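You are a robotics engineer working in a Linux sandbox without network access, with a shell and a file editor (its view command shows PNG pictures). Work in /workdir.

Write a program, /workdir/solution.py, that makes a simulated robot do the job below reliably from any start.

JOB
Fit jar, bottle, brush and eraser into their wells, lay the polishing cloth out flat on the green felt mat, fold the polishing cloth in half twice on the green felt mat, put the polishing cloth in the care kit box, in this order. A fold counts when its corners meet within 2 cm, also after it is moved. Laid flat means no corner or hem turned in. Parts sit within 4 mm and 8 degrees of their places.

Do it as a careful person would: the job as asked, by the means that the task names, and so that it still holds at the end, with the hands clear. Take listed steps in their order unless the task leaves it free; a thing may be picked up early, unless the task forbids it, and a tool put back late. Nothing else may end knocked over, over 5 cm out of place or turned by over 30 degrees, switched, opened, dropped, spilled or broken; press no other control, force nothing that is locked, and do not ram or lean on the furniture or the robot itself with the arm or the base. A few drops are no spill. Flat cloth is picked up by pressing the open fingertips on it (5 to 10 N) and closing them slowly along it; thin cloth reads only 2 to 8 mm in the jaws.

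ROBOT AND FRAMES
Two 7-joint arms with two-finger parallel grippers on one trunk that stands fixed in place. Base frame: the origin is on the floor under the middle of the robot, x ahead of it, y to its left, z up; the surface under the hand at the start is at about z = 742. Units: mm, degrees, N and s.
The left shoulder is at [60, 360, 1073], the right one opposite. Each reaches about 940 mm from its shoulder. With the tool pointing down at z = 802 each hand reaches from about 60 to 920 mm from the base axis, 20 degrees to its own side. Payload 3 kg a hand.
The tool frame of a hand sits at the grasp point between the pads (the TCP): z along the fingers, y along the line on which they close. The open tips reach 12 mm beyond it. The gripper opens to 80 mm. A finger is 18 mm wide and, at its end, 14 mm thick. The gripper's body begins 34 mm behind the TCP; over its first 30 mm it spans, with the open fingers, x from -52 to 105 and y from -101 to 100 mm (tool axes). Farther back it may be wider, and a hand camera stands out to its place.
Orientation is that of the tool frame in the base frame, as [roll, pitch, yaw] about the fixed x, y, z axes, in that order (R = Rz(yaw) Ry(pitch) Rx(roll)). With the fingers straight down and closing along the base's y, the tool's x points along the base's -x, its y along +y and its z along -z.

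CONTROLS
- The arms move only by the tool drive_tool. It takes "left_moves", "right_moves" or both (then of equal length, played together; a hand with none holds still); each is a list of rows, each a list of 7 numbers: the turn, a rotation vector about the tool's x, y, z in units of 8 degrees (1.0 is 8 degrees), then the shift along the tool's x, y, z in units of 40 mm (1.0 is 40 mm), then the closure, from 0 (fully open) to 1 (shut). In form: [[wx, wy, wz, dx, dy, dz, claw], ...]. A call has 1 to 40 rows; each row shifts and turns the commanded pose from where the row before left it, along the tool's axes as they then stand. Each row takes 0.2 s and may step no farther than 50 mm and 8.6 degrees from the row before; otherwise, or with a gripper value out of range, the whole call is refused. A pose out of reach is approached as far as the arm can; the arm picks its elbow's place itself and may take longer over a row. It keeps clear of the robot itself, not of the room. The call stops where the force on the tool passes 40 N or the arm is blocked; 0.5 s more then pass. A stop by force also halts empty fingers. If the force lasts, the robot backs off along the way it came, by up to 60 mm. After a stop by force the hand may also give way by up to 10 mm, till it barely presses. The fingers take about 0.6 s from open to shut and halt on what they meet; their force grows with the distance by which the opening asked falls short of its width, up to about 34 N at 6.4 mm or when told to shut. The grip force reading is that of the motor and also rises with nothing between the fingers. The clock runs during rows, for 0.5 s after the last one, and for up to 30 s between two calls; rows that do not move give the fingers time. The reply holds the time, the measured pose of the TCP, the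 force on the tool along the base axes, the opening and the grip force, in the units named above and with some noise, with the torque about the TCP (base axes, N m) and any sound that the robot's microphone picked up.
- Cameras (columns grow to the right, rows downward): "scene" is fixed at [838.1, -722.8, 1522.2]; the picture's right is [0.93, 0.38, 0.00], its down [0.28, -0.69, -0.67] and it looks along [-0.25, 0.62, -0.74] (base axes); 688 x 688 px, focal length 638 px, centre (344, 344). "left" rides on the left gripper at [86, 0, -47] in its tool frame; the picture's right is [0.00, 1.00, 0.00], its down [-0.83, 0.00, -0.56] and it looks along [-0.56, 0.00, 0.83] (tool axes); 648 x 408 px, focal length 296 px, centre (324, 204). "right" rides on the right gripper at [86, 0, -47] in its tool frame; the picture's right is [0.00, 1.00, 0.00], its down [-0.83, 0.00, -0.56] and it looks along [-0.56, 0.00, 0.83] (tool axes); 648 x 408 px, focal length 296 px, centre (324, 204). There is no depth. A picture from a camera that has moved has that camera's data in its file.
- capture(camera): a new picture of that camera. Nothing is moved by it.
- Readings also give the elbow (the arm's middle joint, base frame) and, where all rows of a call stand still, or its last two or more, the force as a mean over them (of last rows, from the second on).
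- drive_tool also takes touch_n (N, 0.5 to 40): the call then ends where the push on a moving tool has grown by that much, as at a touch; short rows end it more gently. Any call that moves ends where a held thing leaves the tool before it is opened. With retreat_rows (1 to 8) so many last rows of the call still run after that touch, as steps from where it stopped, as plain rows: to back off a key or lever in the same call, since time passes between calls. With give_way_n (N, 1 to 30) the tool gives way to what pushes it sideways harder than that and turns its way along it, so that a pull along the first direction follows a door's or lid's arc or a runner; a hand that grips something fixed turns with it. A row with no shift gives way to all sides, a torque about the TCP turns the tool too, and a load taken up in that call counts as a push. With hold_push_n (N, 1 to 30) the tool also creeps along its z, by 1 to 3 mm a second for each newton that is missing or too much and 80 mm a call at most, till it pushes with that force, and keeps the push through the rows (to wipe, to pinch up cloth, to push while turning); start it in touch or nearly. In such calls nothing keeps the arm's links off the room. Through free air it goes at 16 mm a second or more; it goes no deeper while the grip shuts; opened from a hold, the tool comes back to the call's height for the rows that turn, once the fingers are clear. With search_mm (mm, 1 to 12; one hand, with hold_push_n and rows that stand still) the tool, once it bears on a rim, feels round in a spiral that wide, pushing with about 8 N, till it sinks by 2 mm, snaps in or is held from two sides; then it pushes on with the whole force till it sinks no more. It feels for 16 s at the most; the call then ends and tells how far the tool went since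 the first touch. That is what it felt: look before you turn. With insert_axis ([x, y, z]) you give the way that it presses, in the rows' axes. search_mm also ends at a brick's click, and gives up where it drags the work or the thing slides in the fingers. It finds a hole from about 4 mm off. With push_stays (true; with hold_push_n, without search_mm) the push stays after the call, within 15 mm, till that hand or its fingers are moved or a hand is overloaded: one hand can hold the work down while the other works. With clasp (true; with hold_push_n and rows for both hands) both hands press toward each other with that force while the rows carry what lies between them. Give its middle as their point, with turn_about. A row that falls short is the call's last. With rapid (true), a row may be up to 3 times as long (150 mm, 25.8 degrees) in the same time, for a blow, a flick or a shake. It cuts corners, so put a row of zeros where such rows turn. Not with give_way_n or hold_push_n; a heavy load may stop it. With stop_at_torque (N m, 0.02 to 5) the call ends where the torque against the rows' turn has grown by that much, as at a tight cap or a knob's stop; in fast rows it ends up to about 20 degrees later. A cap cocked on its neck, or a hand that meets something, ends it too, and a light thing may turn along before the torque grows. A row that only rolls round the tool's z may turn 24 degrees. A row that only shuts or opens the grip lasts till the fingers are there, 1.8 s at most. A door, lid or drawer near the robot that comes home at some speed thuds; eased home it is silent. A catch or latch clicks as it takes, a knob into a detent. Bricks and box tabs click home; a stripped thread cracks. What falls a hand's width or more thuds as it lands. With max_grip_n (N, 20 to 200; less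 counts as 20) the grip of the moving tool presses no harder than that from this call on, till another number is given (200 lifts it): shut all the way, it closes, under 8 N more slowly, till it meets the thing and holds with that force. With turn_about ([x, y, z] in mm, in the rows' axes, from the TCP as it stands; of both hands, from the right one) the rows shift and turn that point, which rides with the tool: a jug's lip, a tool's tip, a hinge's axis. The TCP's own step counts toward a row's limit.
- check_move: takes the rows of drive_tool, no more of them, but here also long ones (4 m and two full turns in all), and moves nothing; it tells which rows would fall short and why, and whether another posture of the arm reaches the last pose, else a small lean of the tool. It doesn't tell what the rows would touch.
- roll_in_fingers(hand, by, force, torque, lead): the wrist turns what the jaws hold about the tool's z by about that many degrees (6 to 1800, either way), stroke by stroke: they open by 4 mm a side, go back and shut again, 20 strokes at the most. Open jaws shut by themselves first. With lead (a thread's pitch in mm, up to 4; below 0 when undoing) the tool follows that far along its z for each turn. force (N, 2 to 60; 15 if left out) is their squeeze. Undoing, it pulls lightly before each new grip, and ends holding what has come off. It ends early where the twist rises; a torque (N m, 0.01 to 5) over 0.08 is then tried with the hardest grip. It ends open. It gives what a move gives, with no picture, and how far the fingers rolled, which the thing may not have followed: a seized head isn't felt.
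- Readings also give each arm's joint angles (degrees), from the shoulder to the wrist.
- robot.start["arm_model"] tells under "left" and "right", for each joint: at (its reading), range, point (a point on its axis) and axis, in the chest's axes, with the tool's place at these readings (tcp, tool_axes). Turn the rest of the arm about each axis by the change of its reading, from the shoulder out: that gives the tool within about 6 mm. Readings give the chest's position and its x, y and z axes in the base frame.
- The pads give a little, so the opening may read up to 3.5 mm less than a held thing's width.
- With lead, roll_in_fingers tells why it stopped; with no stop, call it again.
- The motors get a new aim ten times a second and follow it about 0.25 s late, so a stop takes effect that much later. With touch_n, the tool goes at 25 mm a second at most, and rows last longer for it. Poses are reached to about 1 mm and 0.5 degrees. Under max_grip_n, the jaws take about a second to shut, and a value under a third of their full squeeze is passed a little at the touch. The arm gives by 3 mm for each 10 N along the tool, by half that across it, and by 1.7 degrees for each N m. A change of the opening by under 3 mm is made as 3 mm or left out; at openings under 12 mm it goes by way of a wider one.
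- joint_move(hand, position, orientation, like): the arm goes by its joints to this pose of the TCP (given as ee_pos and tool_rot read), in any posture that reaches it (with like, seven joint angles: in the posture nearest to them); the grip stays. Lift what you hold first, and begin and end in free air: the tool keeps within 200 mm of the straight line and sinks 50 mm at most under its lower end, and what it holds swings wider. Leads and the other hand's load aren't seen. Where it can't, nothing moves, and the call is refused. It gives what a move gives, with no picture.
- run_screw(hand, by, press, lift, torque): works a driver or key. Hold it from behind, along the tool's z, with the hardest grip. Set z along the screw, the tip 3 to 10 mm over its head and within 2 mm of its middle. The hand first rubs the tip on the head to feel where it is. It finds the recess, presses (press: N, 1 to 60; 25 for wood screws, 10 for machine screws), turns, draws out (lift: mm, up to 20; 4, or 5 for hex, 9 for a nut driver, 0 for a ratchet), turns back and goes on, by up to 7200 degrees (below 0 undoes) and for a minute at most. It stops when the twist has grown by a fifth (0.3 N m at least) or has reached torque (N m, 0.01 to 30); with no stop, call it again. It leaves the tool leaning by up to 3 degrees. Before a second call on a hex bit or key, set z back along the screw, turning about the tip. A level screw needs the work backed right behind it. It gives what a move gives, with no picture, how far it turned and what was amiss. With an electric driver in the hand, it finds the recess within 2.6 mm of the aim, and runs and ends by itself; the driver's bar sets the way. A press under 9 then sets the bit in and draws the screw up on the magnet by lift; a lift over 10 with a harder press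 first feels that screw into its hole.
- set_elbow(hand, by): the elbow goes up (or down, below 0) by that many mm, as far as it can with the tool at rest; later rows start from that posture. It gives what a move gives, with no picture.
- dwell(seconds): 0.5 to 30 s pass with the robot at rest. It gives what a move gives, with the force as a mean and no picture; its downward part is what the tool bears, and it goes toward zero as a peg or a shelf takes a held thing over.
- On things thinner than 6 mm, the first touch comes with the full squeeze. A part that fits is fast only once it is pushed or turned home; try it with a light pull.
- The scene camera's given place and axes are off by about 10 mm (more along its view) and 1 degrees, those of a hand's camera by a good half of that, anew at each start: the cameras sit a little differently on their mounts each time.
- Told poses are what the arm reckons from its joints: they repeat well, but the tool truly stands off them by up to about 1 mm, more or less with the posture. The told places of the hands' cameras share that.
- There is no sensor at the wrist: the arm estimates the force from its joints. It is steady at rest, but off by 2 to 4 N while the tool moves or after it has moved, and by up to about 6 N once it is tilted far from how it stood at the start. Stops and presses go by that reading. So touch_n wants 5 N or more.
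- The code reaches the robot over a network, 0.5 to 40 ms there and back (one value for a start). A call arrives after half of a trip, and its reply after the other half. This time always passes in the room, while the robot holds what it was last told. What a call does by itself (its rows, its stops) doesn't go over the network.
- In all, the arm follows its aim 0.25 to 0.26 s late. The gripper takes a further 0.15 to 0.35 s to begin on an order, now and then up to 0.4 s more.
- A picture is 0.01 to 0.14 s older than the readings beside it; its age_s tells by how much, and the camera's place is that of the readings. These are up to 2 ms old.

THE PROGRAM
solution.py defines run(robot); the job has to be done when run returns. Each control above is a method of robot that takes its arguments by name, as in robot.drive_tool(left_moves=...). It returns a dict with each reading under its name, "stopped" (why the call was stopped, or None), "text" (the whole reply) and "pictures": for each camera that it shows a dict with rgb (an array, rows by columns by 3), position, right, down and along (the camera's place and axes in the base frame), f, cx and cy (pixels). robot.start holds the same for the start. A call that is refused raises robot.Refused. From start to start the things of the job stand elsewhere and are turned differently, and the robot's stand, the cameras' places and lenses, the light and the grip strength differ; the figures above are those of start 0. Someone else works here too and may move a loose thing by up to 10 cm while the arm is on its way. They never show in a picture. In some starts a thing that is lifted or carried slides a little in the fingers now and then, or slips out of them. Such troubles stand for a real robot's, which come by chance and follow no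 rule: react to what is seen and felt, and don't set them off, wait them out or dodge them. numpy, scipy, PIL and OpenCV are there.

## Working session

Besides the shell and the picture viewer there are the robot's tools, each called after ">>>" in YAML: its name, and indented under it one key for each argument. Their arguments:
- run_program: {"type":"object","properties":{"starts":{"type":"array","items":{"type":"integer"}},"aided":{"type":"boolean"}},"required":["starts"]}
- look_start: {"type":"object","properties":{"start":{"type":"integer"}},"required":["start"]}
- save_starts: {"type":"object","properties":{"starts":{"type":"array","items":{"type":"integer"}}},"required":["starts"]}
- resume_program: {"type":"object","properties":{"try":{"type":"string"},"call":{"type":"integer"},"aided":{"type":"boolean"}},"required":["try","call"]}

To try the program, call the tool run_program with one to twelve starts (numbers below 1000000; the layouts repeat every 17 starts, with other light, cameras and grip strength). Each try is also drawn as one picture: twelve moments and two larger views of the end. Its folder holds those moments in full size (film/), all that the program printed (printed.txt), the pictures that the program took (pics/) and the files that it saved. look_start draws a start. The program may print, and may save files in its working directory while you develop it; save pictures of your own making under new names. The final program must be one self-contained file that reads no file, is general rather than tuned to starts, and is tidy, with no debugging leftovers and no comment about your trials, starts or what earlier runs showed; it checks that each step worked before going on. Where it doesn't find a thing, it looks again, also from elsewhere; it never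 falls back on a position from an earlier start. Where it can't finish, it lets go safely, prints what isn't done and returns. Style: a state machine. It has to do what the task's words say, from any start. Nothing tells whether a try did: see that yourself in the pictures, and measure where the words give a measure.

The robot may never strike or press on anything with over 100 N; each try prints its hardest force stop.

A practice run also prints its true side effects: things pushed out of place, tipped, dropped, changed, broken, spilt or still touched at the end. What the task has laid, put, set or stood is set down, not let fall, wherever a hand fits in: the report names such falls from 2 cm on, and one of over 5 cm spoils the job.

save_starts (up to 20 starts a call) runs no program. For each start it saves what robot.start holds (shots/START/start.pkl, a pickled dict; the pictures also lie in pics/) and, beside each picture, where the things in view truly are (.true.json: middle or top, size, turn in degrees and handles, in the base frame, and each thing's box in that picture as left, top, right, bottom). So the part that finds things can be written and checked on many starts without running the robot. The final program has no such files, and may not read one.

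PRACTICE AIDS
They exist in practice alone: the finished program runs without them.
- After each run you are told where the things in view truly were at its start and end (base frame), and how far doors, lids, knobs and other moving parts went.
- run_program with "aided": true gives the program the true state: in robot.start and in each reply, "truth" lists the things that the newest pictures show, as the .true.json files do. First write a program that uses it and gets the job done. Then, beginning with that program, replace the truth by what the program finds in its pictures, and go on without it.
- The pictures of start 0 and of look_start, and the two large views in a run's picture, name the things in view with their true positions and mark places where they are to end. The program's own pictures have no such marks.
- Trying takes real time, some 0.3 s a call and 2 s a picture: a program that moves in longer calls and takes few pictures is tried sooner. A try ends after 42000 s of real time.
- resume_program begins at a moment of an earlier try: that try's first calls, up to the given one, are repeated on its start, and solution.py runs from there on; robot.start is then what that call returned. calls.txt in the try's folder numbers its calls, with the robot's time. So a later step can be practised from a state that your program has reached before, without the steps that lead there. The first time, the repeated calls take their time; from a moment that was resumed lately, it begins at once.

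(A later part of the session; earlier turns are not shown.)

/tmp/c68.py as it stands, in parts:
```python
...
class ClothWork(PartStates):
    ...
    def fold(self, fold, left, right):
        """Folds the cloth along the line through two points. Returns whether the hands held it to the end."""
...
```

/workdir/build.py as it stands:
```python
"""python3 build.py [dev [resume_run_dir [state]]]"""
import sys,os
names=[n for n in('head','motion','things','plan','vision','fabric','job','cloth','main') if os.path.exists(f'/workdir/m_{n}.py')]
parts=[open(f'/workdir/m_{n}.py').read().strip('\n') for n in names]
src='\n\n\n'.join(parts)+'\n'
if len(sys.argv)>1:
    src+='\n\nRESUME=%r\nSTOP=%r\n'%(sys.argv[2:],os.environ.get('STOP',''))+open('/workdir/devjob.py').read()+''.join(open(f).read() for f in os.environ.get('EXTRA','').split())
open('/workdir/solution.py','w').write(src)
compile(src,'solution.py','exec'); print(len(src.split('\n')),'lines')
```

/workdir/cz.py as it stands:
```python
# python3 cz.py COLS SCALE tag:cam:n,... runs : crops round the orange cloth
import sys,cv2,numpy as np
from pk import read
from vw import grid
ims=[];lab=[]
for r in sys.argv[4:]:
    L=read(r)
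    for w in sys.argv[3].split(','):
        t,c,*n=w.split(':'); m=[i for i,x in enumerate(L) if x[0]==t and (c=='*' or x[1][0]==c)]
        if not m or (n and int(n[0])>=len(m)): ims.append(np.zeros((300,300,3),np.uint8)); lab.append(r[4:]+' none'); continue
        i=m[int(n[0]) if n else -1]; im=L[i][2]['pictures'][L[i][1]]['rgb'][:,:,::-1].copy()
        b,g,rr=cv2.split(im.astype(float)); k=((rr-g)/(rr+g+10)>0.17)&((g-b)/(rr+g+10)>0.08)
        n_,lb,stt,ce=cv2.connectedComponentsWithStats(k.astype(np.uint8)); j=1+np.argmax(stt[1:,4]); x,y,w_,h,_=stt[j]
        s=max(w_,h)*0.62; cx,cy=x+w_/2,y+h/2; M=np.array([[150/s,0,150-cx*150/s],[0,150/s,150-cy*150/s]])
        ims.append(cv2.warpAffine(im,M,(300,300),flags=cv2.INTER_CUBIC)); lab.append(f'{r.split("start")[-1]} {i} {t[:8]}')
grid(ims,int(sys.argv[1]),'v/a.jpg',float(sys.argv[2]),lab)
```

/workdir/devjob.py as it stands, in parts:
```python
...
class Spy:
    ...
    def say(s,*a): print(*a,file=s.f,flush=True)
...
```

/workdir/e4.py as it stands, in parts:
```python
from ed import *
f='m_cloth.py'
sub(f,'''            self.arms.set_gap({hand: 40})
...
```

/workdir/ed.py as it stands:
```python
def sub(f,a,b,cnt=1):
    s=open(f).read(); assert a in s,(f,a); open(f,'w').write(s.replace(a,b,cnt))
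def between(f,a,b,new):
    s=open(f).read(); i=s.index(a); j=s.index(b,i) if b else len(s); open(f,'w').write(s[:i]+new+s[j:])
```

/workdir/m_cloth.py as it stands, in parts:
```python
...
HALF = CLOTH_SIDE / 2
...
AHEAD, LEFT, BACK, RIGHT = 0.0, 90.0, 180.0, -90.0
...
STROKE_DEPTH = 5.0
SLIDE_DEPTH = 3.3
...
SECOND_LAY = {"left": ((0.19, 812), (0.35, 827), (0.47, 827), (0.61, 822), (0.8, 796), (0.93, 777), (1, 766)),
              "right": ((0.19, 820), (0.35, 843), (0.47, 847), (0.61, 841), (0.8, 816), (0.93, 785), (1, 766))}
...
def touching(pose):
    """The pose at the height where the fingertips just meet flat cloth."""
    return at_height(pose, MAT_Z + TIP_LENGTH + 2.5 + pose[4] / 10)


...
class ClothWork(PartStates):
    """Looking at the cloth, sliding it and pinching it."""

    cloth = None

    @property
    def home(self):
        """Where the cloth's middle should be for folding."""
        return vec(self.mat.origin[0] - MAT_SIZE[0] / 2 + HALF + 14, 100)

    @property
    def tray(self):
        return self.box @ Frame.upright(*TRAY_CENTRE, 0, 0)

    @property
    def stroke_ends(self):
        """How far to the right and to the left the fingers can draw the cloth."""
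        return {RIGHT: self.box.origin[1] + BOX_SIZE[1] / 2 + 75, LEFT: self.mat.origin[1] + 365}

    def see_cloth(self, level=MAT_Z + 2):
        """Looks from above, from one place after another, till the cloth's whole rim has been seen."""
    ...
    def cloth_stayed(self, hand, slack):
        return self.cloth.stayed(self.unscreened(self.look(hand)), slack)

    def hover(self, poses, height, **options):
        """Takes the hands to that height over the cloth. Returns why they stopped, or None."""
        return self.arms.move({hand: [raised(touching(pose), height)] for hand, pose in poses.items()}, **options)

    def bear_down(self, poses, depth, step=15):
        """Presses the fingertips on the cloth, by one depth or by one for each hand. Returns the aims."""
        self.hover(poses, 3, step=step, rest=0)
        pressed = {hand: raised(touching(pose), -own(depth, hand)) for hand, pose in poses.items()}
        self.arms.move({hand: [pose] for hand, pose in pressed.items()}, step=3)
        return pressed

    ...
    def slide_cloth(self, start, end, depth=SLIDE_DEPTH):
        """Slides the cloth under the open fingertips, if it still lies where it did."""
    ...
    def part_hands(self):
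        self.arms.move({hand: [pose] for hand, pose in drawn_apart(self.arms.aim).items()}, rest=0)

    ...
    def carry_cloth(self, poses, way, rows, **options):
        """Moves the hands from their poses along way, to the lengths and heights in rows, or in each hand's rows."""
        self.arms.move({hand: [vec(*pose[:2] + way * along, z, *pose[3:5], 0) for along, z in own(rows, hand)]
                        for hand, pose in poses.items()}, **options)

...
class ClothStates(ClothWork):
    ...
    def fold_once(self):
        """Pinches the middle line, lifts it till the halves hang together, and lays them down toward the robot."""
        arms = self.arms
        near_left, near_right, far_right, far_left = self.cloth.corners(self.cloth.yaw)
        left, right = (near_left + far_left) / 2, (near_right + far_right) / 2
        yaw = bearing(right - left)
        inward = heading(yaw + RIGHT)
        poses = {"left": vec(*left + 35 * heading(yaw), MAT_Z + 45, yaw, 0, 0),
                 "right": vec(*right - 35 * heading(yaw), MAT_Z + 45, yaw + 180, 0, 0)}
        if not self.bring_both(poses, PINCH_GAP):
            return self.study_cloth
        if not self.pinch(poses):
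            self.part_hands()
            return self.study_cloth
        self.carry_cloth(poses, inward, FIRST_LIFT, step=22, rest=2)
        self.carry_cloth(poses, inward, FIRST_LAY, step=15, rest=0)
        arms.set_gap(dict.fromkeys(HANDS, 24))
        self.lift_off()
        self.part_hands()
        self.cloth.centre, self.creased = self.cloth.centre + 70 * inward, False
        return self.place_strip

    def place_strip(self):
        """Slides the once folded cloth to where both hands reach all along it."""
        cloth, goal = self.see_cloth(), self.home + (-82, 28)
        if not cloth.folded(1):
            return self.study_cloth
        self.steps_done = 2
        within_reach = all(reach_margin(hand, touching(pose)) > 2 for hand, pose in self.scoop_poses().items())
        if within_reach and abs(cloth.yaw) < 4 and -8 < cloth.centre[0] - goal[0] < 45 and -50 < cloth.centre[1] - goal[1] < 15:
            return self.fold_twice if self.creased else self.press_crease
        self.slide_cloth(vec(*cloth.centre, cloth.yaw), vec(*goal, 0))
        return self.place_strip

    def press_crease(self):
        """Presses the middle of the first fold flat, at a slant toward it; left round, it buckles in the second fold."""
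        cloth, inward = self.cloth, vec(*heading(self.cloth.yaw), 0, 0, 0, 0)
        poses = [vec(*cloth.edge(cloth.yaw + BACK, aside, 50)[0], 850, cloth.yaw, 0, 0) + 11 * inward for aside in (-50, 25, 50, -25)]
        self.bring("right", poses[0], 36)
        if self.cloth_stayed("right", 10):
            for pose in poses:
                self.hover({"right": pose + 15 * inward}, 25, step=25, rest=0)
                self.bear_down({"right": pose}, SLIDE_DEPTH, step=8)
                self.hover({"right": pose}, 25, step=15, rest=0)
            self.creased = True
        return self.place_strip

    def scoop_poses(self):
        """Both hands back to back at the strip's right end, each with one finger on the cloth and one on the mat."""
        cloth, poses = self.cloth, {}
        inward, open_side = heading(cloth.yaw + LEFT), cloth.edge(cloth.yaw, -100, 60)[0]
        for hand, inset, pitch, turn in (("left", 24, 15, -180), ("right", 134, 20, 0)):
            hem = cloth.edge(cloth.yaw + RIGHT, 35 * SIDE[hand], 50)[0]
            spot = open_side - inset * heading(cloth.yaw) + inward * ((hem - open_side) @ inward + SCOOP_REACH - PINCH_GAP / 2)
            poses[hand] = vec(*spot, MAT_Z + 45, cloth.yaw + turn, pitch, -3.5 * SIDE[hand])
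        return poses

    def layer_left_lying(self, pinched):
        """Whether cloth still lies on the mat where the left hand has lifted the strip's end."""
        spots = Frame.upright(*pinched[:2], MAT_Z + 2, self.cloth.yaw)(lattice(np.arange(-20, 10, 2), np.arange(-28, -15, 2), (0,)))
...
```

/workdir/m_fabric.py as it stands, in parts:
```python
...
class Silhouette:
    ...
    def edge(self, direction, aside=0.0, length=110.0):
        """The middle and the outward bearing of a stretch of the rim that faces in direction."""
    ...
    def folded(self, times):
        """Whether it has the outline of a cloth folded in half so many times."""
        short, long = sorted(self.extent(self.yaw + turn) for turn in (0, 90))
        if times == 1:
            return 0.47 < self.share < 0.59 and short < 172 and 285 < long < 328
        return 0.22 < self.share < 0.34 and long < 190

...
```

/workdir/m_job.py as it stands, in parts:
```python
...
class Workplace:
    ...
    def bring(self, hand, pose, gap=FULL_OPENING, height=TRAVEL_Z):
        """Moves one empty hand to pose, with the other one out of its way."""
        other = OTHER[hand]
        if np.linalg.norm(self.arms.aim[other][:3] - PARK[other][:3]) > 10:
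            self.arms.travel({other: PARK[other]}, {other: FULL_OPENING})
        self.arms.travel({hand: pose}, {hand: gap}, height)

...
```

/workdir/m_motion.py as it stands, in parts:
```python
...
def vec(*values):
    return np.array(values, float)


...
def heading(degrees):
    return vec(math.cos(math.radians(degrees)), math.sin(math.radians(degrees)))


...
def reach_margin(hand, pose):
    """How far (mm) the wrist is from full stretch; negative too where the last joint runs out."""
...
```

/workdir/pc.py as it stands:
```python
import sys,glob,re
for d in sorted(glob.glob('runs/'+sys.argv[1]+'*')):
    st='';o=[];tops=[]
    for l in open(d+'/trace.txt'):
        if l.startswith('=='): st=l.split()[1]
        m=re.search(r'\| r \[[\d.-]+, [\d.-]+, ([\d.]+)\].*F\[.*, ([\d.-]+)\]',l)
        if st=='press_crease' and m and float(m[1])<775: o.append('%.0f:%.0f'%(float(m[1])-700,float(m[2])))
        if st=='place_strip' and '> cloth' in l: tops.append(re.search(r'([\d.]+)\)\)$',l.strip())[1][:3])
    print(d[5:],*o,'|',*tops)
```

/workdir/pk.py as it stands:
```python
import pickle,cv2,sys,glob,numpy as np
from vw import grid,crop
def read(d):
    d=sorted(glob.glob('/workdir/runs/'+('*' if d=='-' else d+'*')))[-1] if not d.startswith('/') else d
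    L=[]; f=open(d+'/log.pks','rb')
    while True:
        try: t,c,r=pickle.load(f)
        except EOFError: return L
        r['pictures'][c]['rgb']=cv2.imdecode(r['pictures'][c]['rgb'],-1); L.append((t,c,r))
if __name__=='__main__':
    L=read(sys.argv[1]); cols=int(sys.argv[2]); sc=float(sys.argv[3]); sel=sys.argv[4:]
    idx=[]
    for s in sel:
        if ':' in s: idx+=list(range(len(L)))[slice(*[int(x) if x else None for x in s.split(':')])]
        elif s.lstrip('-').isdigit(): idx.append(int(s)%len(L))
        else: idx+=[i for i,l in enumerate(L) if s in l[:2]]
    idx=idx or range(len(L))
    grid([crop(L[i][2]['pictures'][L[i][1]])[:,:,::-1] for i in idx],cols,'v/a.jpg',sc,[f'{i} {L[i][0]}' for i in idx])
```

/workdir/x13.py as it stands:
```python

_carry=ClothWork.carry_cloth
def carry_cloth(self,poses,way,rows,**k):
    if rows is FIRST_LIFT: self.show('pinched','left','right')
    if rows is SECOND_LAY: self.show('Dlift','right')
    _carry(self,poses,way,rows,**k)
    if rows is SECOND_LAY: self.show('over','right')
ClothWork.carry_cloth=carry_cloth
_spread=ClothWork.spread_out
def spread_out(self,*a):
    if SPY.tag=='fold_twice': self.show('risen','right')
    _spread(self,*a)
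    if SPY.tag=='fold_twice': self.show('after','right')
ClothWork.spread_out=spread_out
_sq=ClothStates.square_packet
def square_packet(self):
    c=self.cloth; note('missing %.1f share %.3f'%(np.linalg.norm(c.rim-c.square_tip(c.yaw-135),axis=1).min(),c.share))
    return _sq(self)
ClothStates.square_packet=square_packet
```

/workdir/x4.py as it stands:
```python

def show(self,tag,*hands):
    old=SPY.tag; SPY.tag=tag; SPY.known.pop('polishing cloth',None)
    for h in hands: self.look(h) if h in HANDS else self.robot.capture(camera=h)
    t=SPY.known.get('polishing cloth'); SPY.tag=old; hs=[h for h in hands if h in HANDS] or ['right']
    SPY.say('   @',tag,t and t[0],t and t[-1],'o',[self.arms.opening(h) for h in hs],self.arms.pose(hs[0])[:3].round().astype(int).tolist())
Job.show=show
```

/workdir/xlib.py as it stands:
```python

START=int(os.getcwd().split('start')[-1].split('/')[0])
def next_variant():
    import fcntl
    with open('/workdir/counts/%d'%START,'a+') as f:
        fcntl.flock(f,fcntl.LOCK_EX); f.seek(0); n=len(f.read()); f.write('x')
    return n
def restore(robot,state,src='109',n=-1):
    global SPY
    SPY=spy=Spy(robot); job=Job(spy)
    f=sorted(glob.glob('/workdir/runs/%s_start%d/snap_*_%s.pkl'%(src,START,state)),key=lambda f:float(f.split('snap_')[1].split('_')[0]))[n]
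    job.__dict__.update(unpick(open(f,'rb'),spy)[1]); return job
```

View /workdir/v/a.jpg

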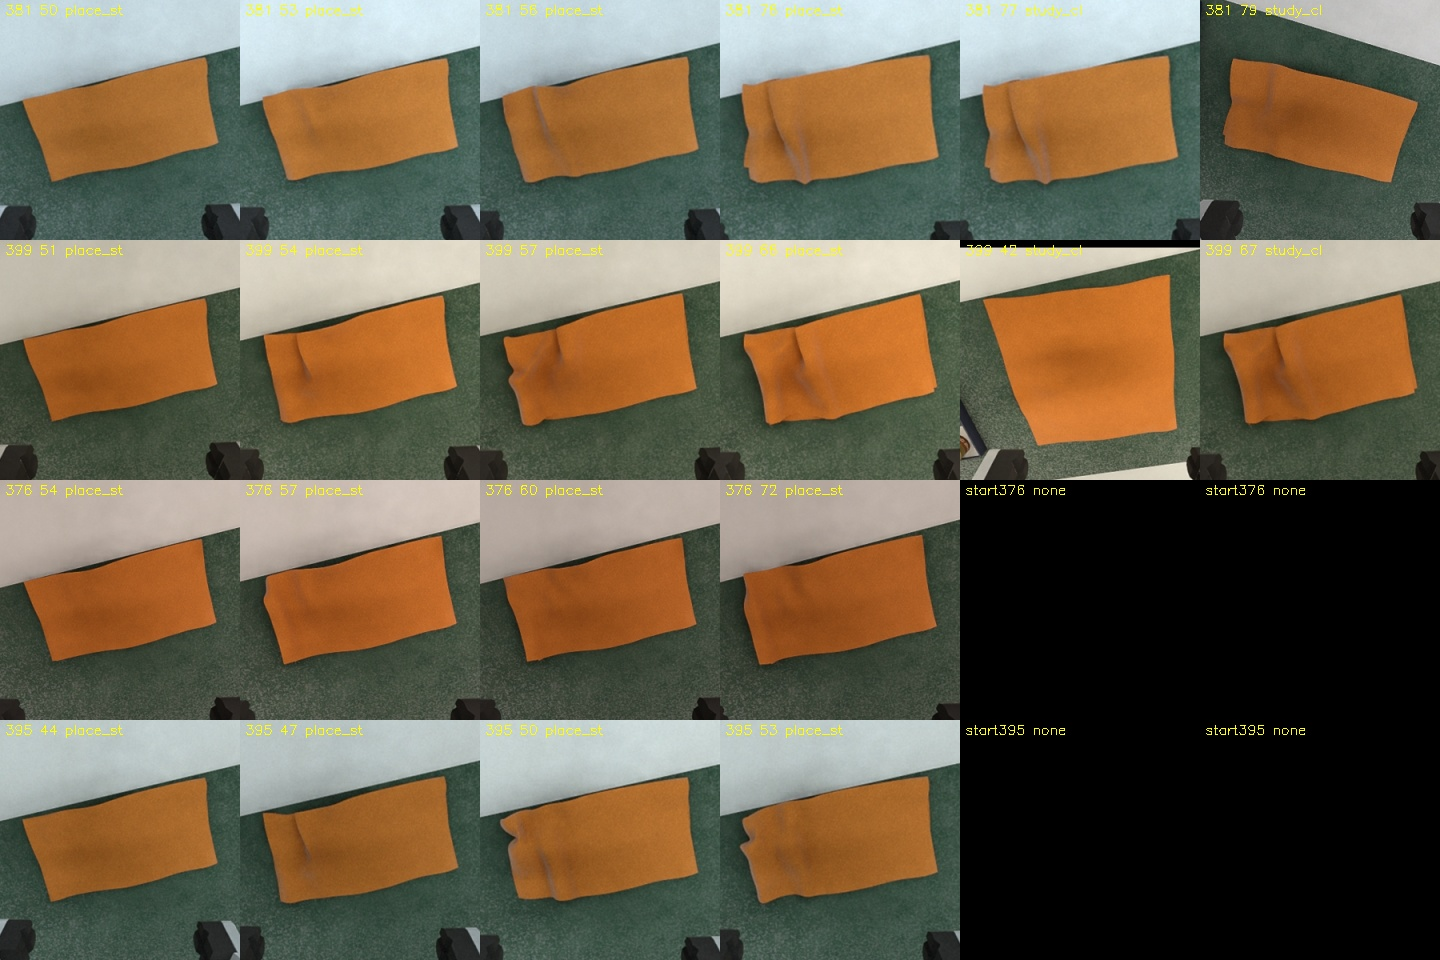

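```bash
cd /workdir; python3 - <<'E'
from ed import *
between('m_cloth.py','    def place_strip','    def scoop_poses','''    def place_strip(self):
        """Slides the once folded cloth to where both hands reach all along it."""
        cloth = self.see_cloth()
        if not cloth.folded(1):
            return self.smooth_strip if self.creased else self.study_cloth
        self.steps_done = 2
        ahead, left = cloth.centre - self.strip_home
        within_reach = all(reach_margin(hand, touching(pose)) > 2 for hand, pose in self.scoop_poses().items())
        if within_reach and abs(cloth.yaw) < 4 and -8 < ahead < 45 and -50 < left < 15:
            return self.fold_twice if self.creased else self.press_crease
        self.slide_cloth(vec(*cloth.centre, cloth.yaw), vec(*self.strip_home, 0))
        return self.place_strip

    def press_crease(self):
        """Presses the middle of the first fold flat; left round, it would buckle in the second fold."""
        cloth = self.cloth
        poses = [vec(*cloth.edge(cloth.yaw + BACK, aside, 50)[0] + 11 * heading(cloth.yaw), 850, cloth.yaw, 0, 0)
                 for aside in (-50, 25, 50, -25)]
        self.bring("right", poses[0], 36)
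        if self.cloth_stayed("right", 10):
            for pose in poses:
                self.hover({"right": pose}, 25, step=25, rest=0)
                self.bear_down({"right": pose}, SLIDE_DEPTH, step=8)
                self.hover({"right": pose}, 25, step=15, rest=0)
            self.creased = True
        return self.place_strip

    def smooth_strip(self):
        """Draws the once folded cloth out by one end and back by the other, which takes out the ridges of a failed grip."""
        for way, beyond in ((RIGHT, 80), (LEFT, -15)):
            cloth = self.see_cloth()
            grip = cloth.edge(cloth.yaw + way)[0] - 18 * heading(cloth.yaw + way)
            goal = self.strip_home + (8, 0) + (HALF - 18 + beyond) * heading(way)
            self.slide_cloth(vec(*grip, cloth.yaw + way), vec(*goal, way), STROKE_DEPTH)
        return self.place_strip

''')
sub('m_cloth.py','''    @property
    def tray(self):''','''    @property
    def strip_home(self):
        """Where the middle of the once folded cloth should be for the second fold."""
        return self.home + (-82, 28)

    @property
    def tray(self):''')
sub('m_cloth.py','''            self.part_hands()
            return self.place_strip
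        self.carry_cloth(held, way, SECOND_LAY''','''            self.part_hands()
            return self.smooth_strip
        self.carry_cloth(held, way, SECOND_LAY''')
E
cat > x25.py <<'E'

def run(robot):
    src,state,n={378:('142','press_crease',0),376:('142','place_strip',3),381:('148','place_strip',4),399:('148','place_strip',3)}[START]
    self=restore(robot,state,src,n); self.arms.reading=robot.start; V=next_variant(); print('variant',V)
    state=self.press_crease if state=='press_crease' else self.smooth_strip
    for k in range(16):
        if not state or state==self.take_packet: break
        SPY.tag=state.__name__; SPY.say('== '+SPY.tag); print(SPY.tag); state=state()
E
rm -rf counts; mkdir counts; EXTRA="x4.py x13.py xlib.py x25.py" python3 build.py dev; for r in 142_start376 148_start381 148_start399; do grep -n "== place_strip\|== fold_twice\|== press" runs/$r/trace.txt | head -8; ls runs/$r | grep "snap.*place_strip" | sort -t_ -k2 -n | head -6; done
```

```text
2055 lines
410:== place_strip  (after call 201)
431:== place_strip  (after call 214)
440:== press_crease  (after call 217)
465:== place_strip  (after call 239)
475:== fold_twice  (after call 244)
497:== place_strip  (after call 260)
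508:== fold_twice  (after call 265)
532:== place_strip  (after call 283)
snap_289.0_041_place_strip.pkl
snap_304.4_042_place_strip.pkl
snap_334.4_044_place_strip.pkl
snap_368.5_046_place_strip.pkl
snap_404.3_048_place_strip.pkl
snap_438.1_050_place_strip.pkl
383:== place_strip  (after call 188)
404:== place_strip  (after call 201)
413:== press_crease  (after call 204)
438:== place_strip  (after call 226)
448:== fold_twice  (after call 231)
471:== place_strip  (after call 248)
482:== fold_twice  (after call 253)
504:== place_strip  (after call 269)
snap_249.7_036_place_strip.pkl
snap_264.7_037_place_strip.pkl
snap_295.1_039_place_strip.pkl
snap_332.5_041_place_strip.pkl
snap_367.5_043_place_strip.pkl
snap_403.4_045_place_strip.pkl
383:== place_strip  (after call 185)
404:== place_strip  (after call 198)
413:== press_crease  (after call 201)
438:== place_strip  (after call 223)
448:== fold_twice  (after call 228)
469:== place_strip  (after call 243)
480:== fold_twice  (after call 248)
502:== place_strip  (after call 264)
snap_258.6_036_place_strip.pkl
snap_274.0_037_place_strip.pkl
snap_305.7_039_place_strip.pkl
snap_338.7_041_place_strip.pkl
snap_373.6_043_place_strip.pkl
snap_409.9_045_place_strip.pkl
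```

>>> resume_program:
  try: "142_start378"
  call: 169
  aided: true

```text
start 378: the program ran to its end; ended at 370 s after 87 calls; force stops 0; side effects: none; picture: runs/149_start378/film.png
truly, at the start (base frame, mm): shoe cream jar middle [574.0, 50.0, 763.0], turned 173.0 degrees; sole wash bottle middle [753.0, 34.0, 788.0], turned 107.0 degrees; polish brush middle [727.0, -106.0, 760.0], turned 113.0 degrees; suede eraser middle [575.0, -182.0, 758.0], turned 45.0 degrees; polishing cloth middle [705.0, 216.0, 753.0], its own corners [[593.0, 294.0, 744.0], [530.0, 177.0, 743.0], [818.0, 170.0, 743.0], [873.0, 269.0, 750.0]], 38% lying open; green felt mat top [710.0, -65.0, 742.0], turned 90.0 degrees; care kit box top [616.0, -370.0, 746.0], turned -90.0 degrees; care kit box middle [655.0, -370.0, 755.0], turned -90.0 degrees; harbour style block middle [642.0, 495.0, 754.0], turned -87.0 degrees; number one cube middle [580.0, 490.0, 754.0], turned -96.0 degrees; sale header middle [780.0, 510.0, 781.0], turned -90.0 degrees; header rack middle [780.0, 510.0, 750.0], turned -90.0 degrees
truly, at the end (base frame, mm): shoe cream jar middle [758.0, -304.0, 771.0], turned 173.0 degrees; sole wash bottle middle [758.0, -361.0, 796.0], turned 108.0 degrees; polish brush middle [773.0, -427.0, 768.0], turned 90.0 degrees; suede eraser middle [735.0, -427.0, 766.0], turned 90.0 degrees; polishing cloth middle [615.0, -47.0, 746.0], its own corners [[689.0, 26.0, 743.0], [688.0, 17.0, 755.0], [688.0, 20.0, 755.0], [683.0, 28.0, 745.0]], 27% lying open; green felt mat top [710.0, -65.0, 742.0], turned 90.0 degrees; care kit box top [616.0, -370.0, 746.0], turned -90.0 degrees; care kit box middle [655.0, -370.0, 755.0], turned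 -90.0 degrees
variant 0
press_crease
place_strip
fold_twice
place_packet
place_packet
square_packet
```

>>> resume_program:
  try: "142_start376"
  call: 260
  aided: true

```text
start 376: the program ran to its end; ended at 568 s after 131 calls; force stops 0; side effects: none; picture: runs/150_start376/film.png
truly, at the start (base frame, mm): shoe cream jar middle [651.0, -91.0, 763.0], turned 116.0 degrees; sole wash bottle middle [700.0, 81.0, 788.0], turned -176.0 degrees; polish brush middle [536.0, -148.0, 760.0], turned -88.0 degrees; suede eraser middle [670.0, -207.0, 758.0], turned -46.0 degrees; polishing cloth middle [694.0, 240.0, 753.0], its own corners [[586.0, 324.0, 744.0], [517.0, 210.0, 743.0], [804.0, 189.0, 743.0], [865.0, 286.0, 746.0]], 40% lying open; green felt mat top [710.0, -65.0, 742.0], turned 90.0 degrees; care kit box top [616.0, -370.0, 746.0], turned -90.0 degrees; care kit box middle [655.0, -370.0, 755.0], turned -90.0 degrees
truly, at the end (base frame, mm): shoe cream jar middle [757.0, -304.0, 771.0], turned 116.0 degrees; sole wash bottle middle [757.0, -362.0, 796.0], turned -176.0 degrees; polish brush middle [773.0, -428.0, 768.0], turned -90.0 degrees; suede eraser middle [735.0, -429.0, 766.0], turned 91.0 degrees; polishing cloth middle [612.0, -47.0, 747.0], its own corners [[682.0, 23.0, 743.0], [673.0, 15.0, 764.0], [679.0, 30.0, 745.0], [680.0, 25.0, 744.0]], 27% lying open; green felt mat top [710.0, -65.0, 742.0], turned 90.0 degrees; care kit box top [616.0, -370.0, 746.0], turned -90.0 degrees; care kit box middle [655.0, -370.0, 755.0], turned -90.0 degrees
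variant 0
smooth_strip
place_strip
fold_twice
smooth_strip
place_strip
fold_twice
place_packet
place_packet
square_packet
```

```bash
cd /workdir; python3 pc.py 149_; grep -h "> cloth\|missing\|==\|max_grip_n': 20}" runs/149_*/trace.txt runs/150_*/trace.txt | cut -c1-250; python3 cz.py 6 0.8 'smooth_strip:*:0,place_strip:*:0,place_strip:*,place_packet:*:0,place_packet:*,fold_twice:l' 149_start378 150_start376
```

```text
149_start378 66:12 56:9 59:2 56:10 59:-1 56:8 59:1 56:9 | 759
== press_crease
== place_strip
   > cloth share 0.509 yaw -2.8 [590. 108.] [[516, 256], [499, -31], [653, -46], [662, 262]] [288, 155, 308, 146, 332, 335] TRUE ([303, 4, 305, 5, 300, 308], (0.5, 759.0))
== fold_twice
#38 t=289.9 real 4 n=1 {'max_grip_n': 20}  | l [635.7, -2.6, 758.7] [-176.6, 14.9, -2.6] F[-1.5, -0.9, 2.8] o6.4 g24 | r [525.6, 3.3, 758.4] [176.2, 20.2, 177.1] F[0.0, 1.0, 0.4] o6.2 g23
== place_packet
   > cloth share 0.264 yaw -2.7 [592. 200.] [[519, 282], [514, 131], [672, 125], [671, 267]] [151, 158, 142, 153, 219, 208] TRUE ([14, 8, 12, 5, 8, 17], (0.27, 759.0))
== place_packet
   > cloth share 0.265 yaw 0.5 [613. -48.] [[536, 28], [541, -122], [699, -117], [681, 31]] [150, 158, 149, 145, 218, 207] TRUE ([15, 9, 12, 5, 9, 17], (0.27, 760.0))
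== square_packet
   > missing 8.1 share 0.265
== smooth_strip
   > cloth share 0.519 yaw -0.9 [583. 126.] [[509, 276], [502, -6], [658, -30], [655, 281]] [282, 158, 311, 146, 340, 325] TRUE ([262, 36, 299, 11, 288, 273], (0.49, 769.0))
   > cloth share 0.517 yaw -2.6 [593.  58.] [[524, 210], [513, -81], [655, -98], [671, 210]] [291, 143, 308, 147, 335, 331] TRUE ([264, 36, 308, 10, 298, 274], (0.52, 759.0))
== place_strip
   > cloth share 0.527 yaw -0.5 [591. 107.] [[516, 260], [510, -44], [663, -43], [662, 265]] [304, 153, 308, 146, 337, 344] TRUE ([284, 29, 308, 10, 298, 294], (0.52, 758.0))
== fold_twice
#37 t=420.7 real 3 n=1 {'max_grip_n': 20}  | l [643.3, -4.3, 758.6] [-176.5, 15.0, -0.4] F[-0.4, -0.2, 2.8] o13.7 g18 | r [532.0, -5.4, 759.3] [176.2, 19.9, 179.2] F[-0.3, -0.9, 0.2] o8.0 g18
#38 t=421.4 real 2 n=1 {'max_grip_n': 20}  | l [643.3, -4.3, 758.7] [-176.5, 15.0, -0.4] F[-0.3, -0.2, 2.7] o13.7 g18 | r [532.0, -5.5, 759.2] [176.2, 19.9, 179.2] F[-0.3, -0.9, 0.1] o8.0 g18
#39 t=422.2 real 2 n=1 {'max_grip_n': 20}  | l [643.3, -4.3, 758.7] [-176.5, 15.0, -0.4] F[-0.3, -0.2, 2.6] o13.7 g18 | r [532.0, -5.5, 759.2] [176.2, 19.9, 179.2] F[-0.2, -0.9, 0.2] o8.0 g18
#40 t=422.9 real 2 n=1 {'max_grip_n': 20}  | l [643.3, -4.3, 758.7] [-176.5, 15.0, -0.4] F[-0.3, -0.2, 2.7] o13.7 g18 | r [532.0, -5.5, 759.2] [176.2, 19.9, 179.2] F[-0.3, -1.0, 0.1] o8.0 g18
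== smooth_strip
   > cloth share 0.521 yaw -1.5 [593. 105.] [[520, 255], [510, -41], [669, -48], [667, 258]] [296, 159, 306, 147, 338, 338] TRUE ([273, 22, 297, 10, 288, 283], (0.51, 763.0))
   > cloth share 0.529 yaw -1.2 [594.  51.] [[522, 206], [511, -99], [667, -100], [668, 207]] [305, 156, 307, 146, 339, 344] TRUE ([284, 23, 307, 10, 297, 294], (0.52, 758.0))
== place_strip
   > cloth share 0.529 yaw 0.0 [592. 106.] [[516, 258], [515, -47], [669, -41], [662, 266]] [305, 154, 307, 146, 336, 346] TRUE ([286, 23, 307, 10, 297, 296], (0.51, 758.0))
== fold_twice
#82 t=488.3 real 6 n=1 {'max_grip_n': 20}  | l [645.3, -6.7, 758.7] [-176.6, 14.9, 0.3] F[-0.5, -0.7, 3.5] o5.7 g21 | r [538.9, -6.3, 759.4] [176.3, 20.1, 179.5] F[0.8, -0.6, 0.1] o8.0 g18
== place_packet
   > cloth share 0.269 yaw 0.0 [593. 202.] [[520, 287], [519, 129], [678, 125], [663, 276]] [158, 159, 152, 143, 226, 206] TRUE ([23, 22, 3, 10, 9, 25], (0.27, 765.0))
== place_packet
   > cloth share 0.274 yaw 0.0 [611. -49.] [[535, 32], [536, -123], [696, -127], [683, 25]] [155, 160, 153, 148, 226, 209] TRUE ([23, 22, 2, 10, 10, 25], (0.27, 764.0))
== square_packet
   > missing 9.4 share 0.274
```

View /workdir/v/a.jpg

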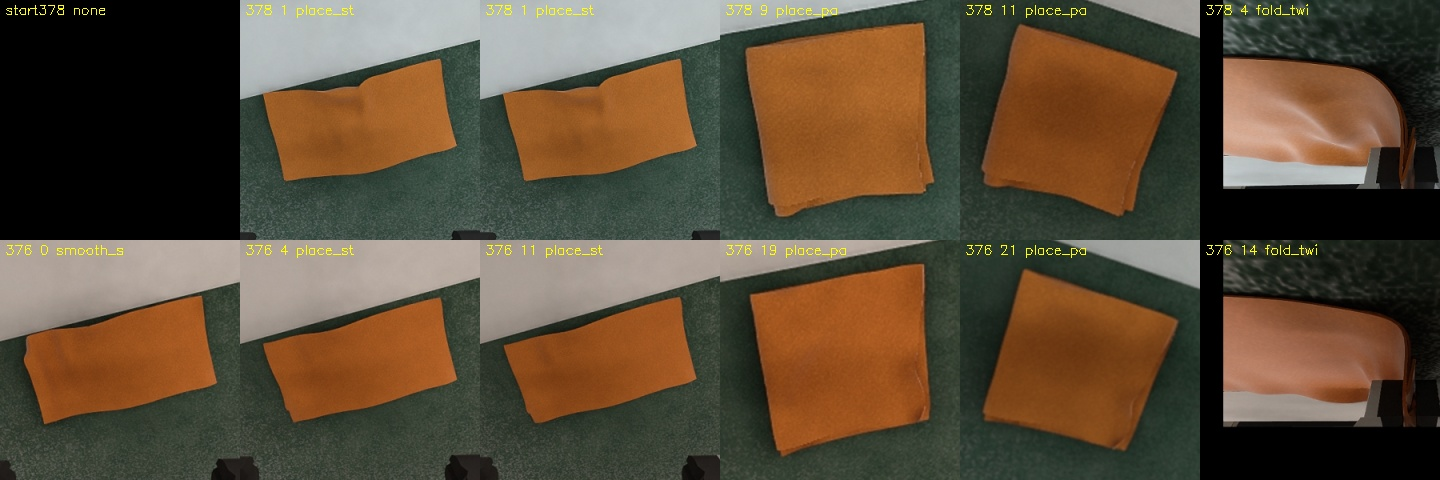

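```bash
cd /workdir; python3 - <<'E'
from ed import *
between('m_cloth.py','    def press_crease','    def smooth_strip','''    def press_crease(self):
        """Presses the middle of the first fold flat, at a slant at first; left round, it would buckle in the second fold."""
        cloth, inward = self.cloth, vec(*heading(self.cloth.yaw), 0, 0, 0, 0)
        poses = [vec(*cloth.edge(cloth.yaw + BACK, aside, 50)[0], 850, cloth.yaw, 0, 0) + 11 * inward for aside in (-50, -25, 25, 50)]
        self.bring("right", poses[0], 36)
        if self.cloth_stayed("right", 10):
            for pose, slant in zip(poses, (15, 0, 0, 0)):
                self.hover({"right": pose + slant * inward}, 25, step=25, rest=0)
                self.bear_down({"right": pose}, SLIDE_DEPTH, step=8)
                self.hover({"right": pose}, 25, step=15, rest=0)
            self.creased = True
        return self.place_strip

''')
E
EXTRA="x4.py x13.py" python3 build.py dev
```

```text
2034 lines
```

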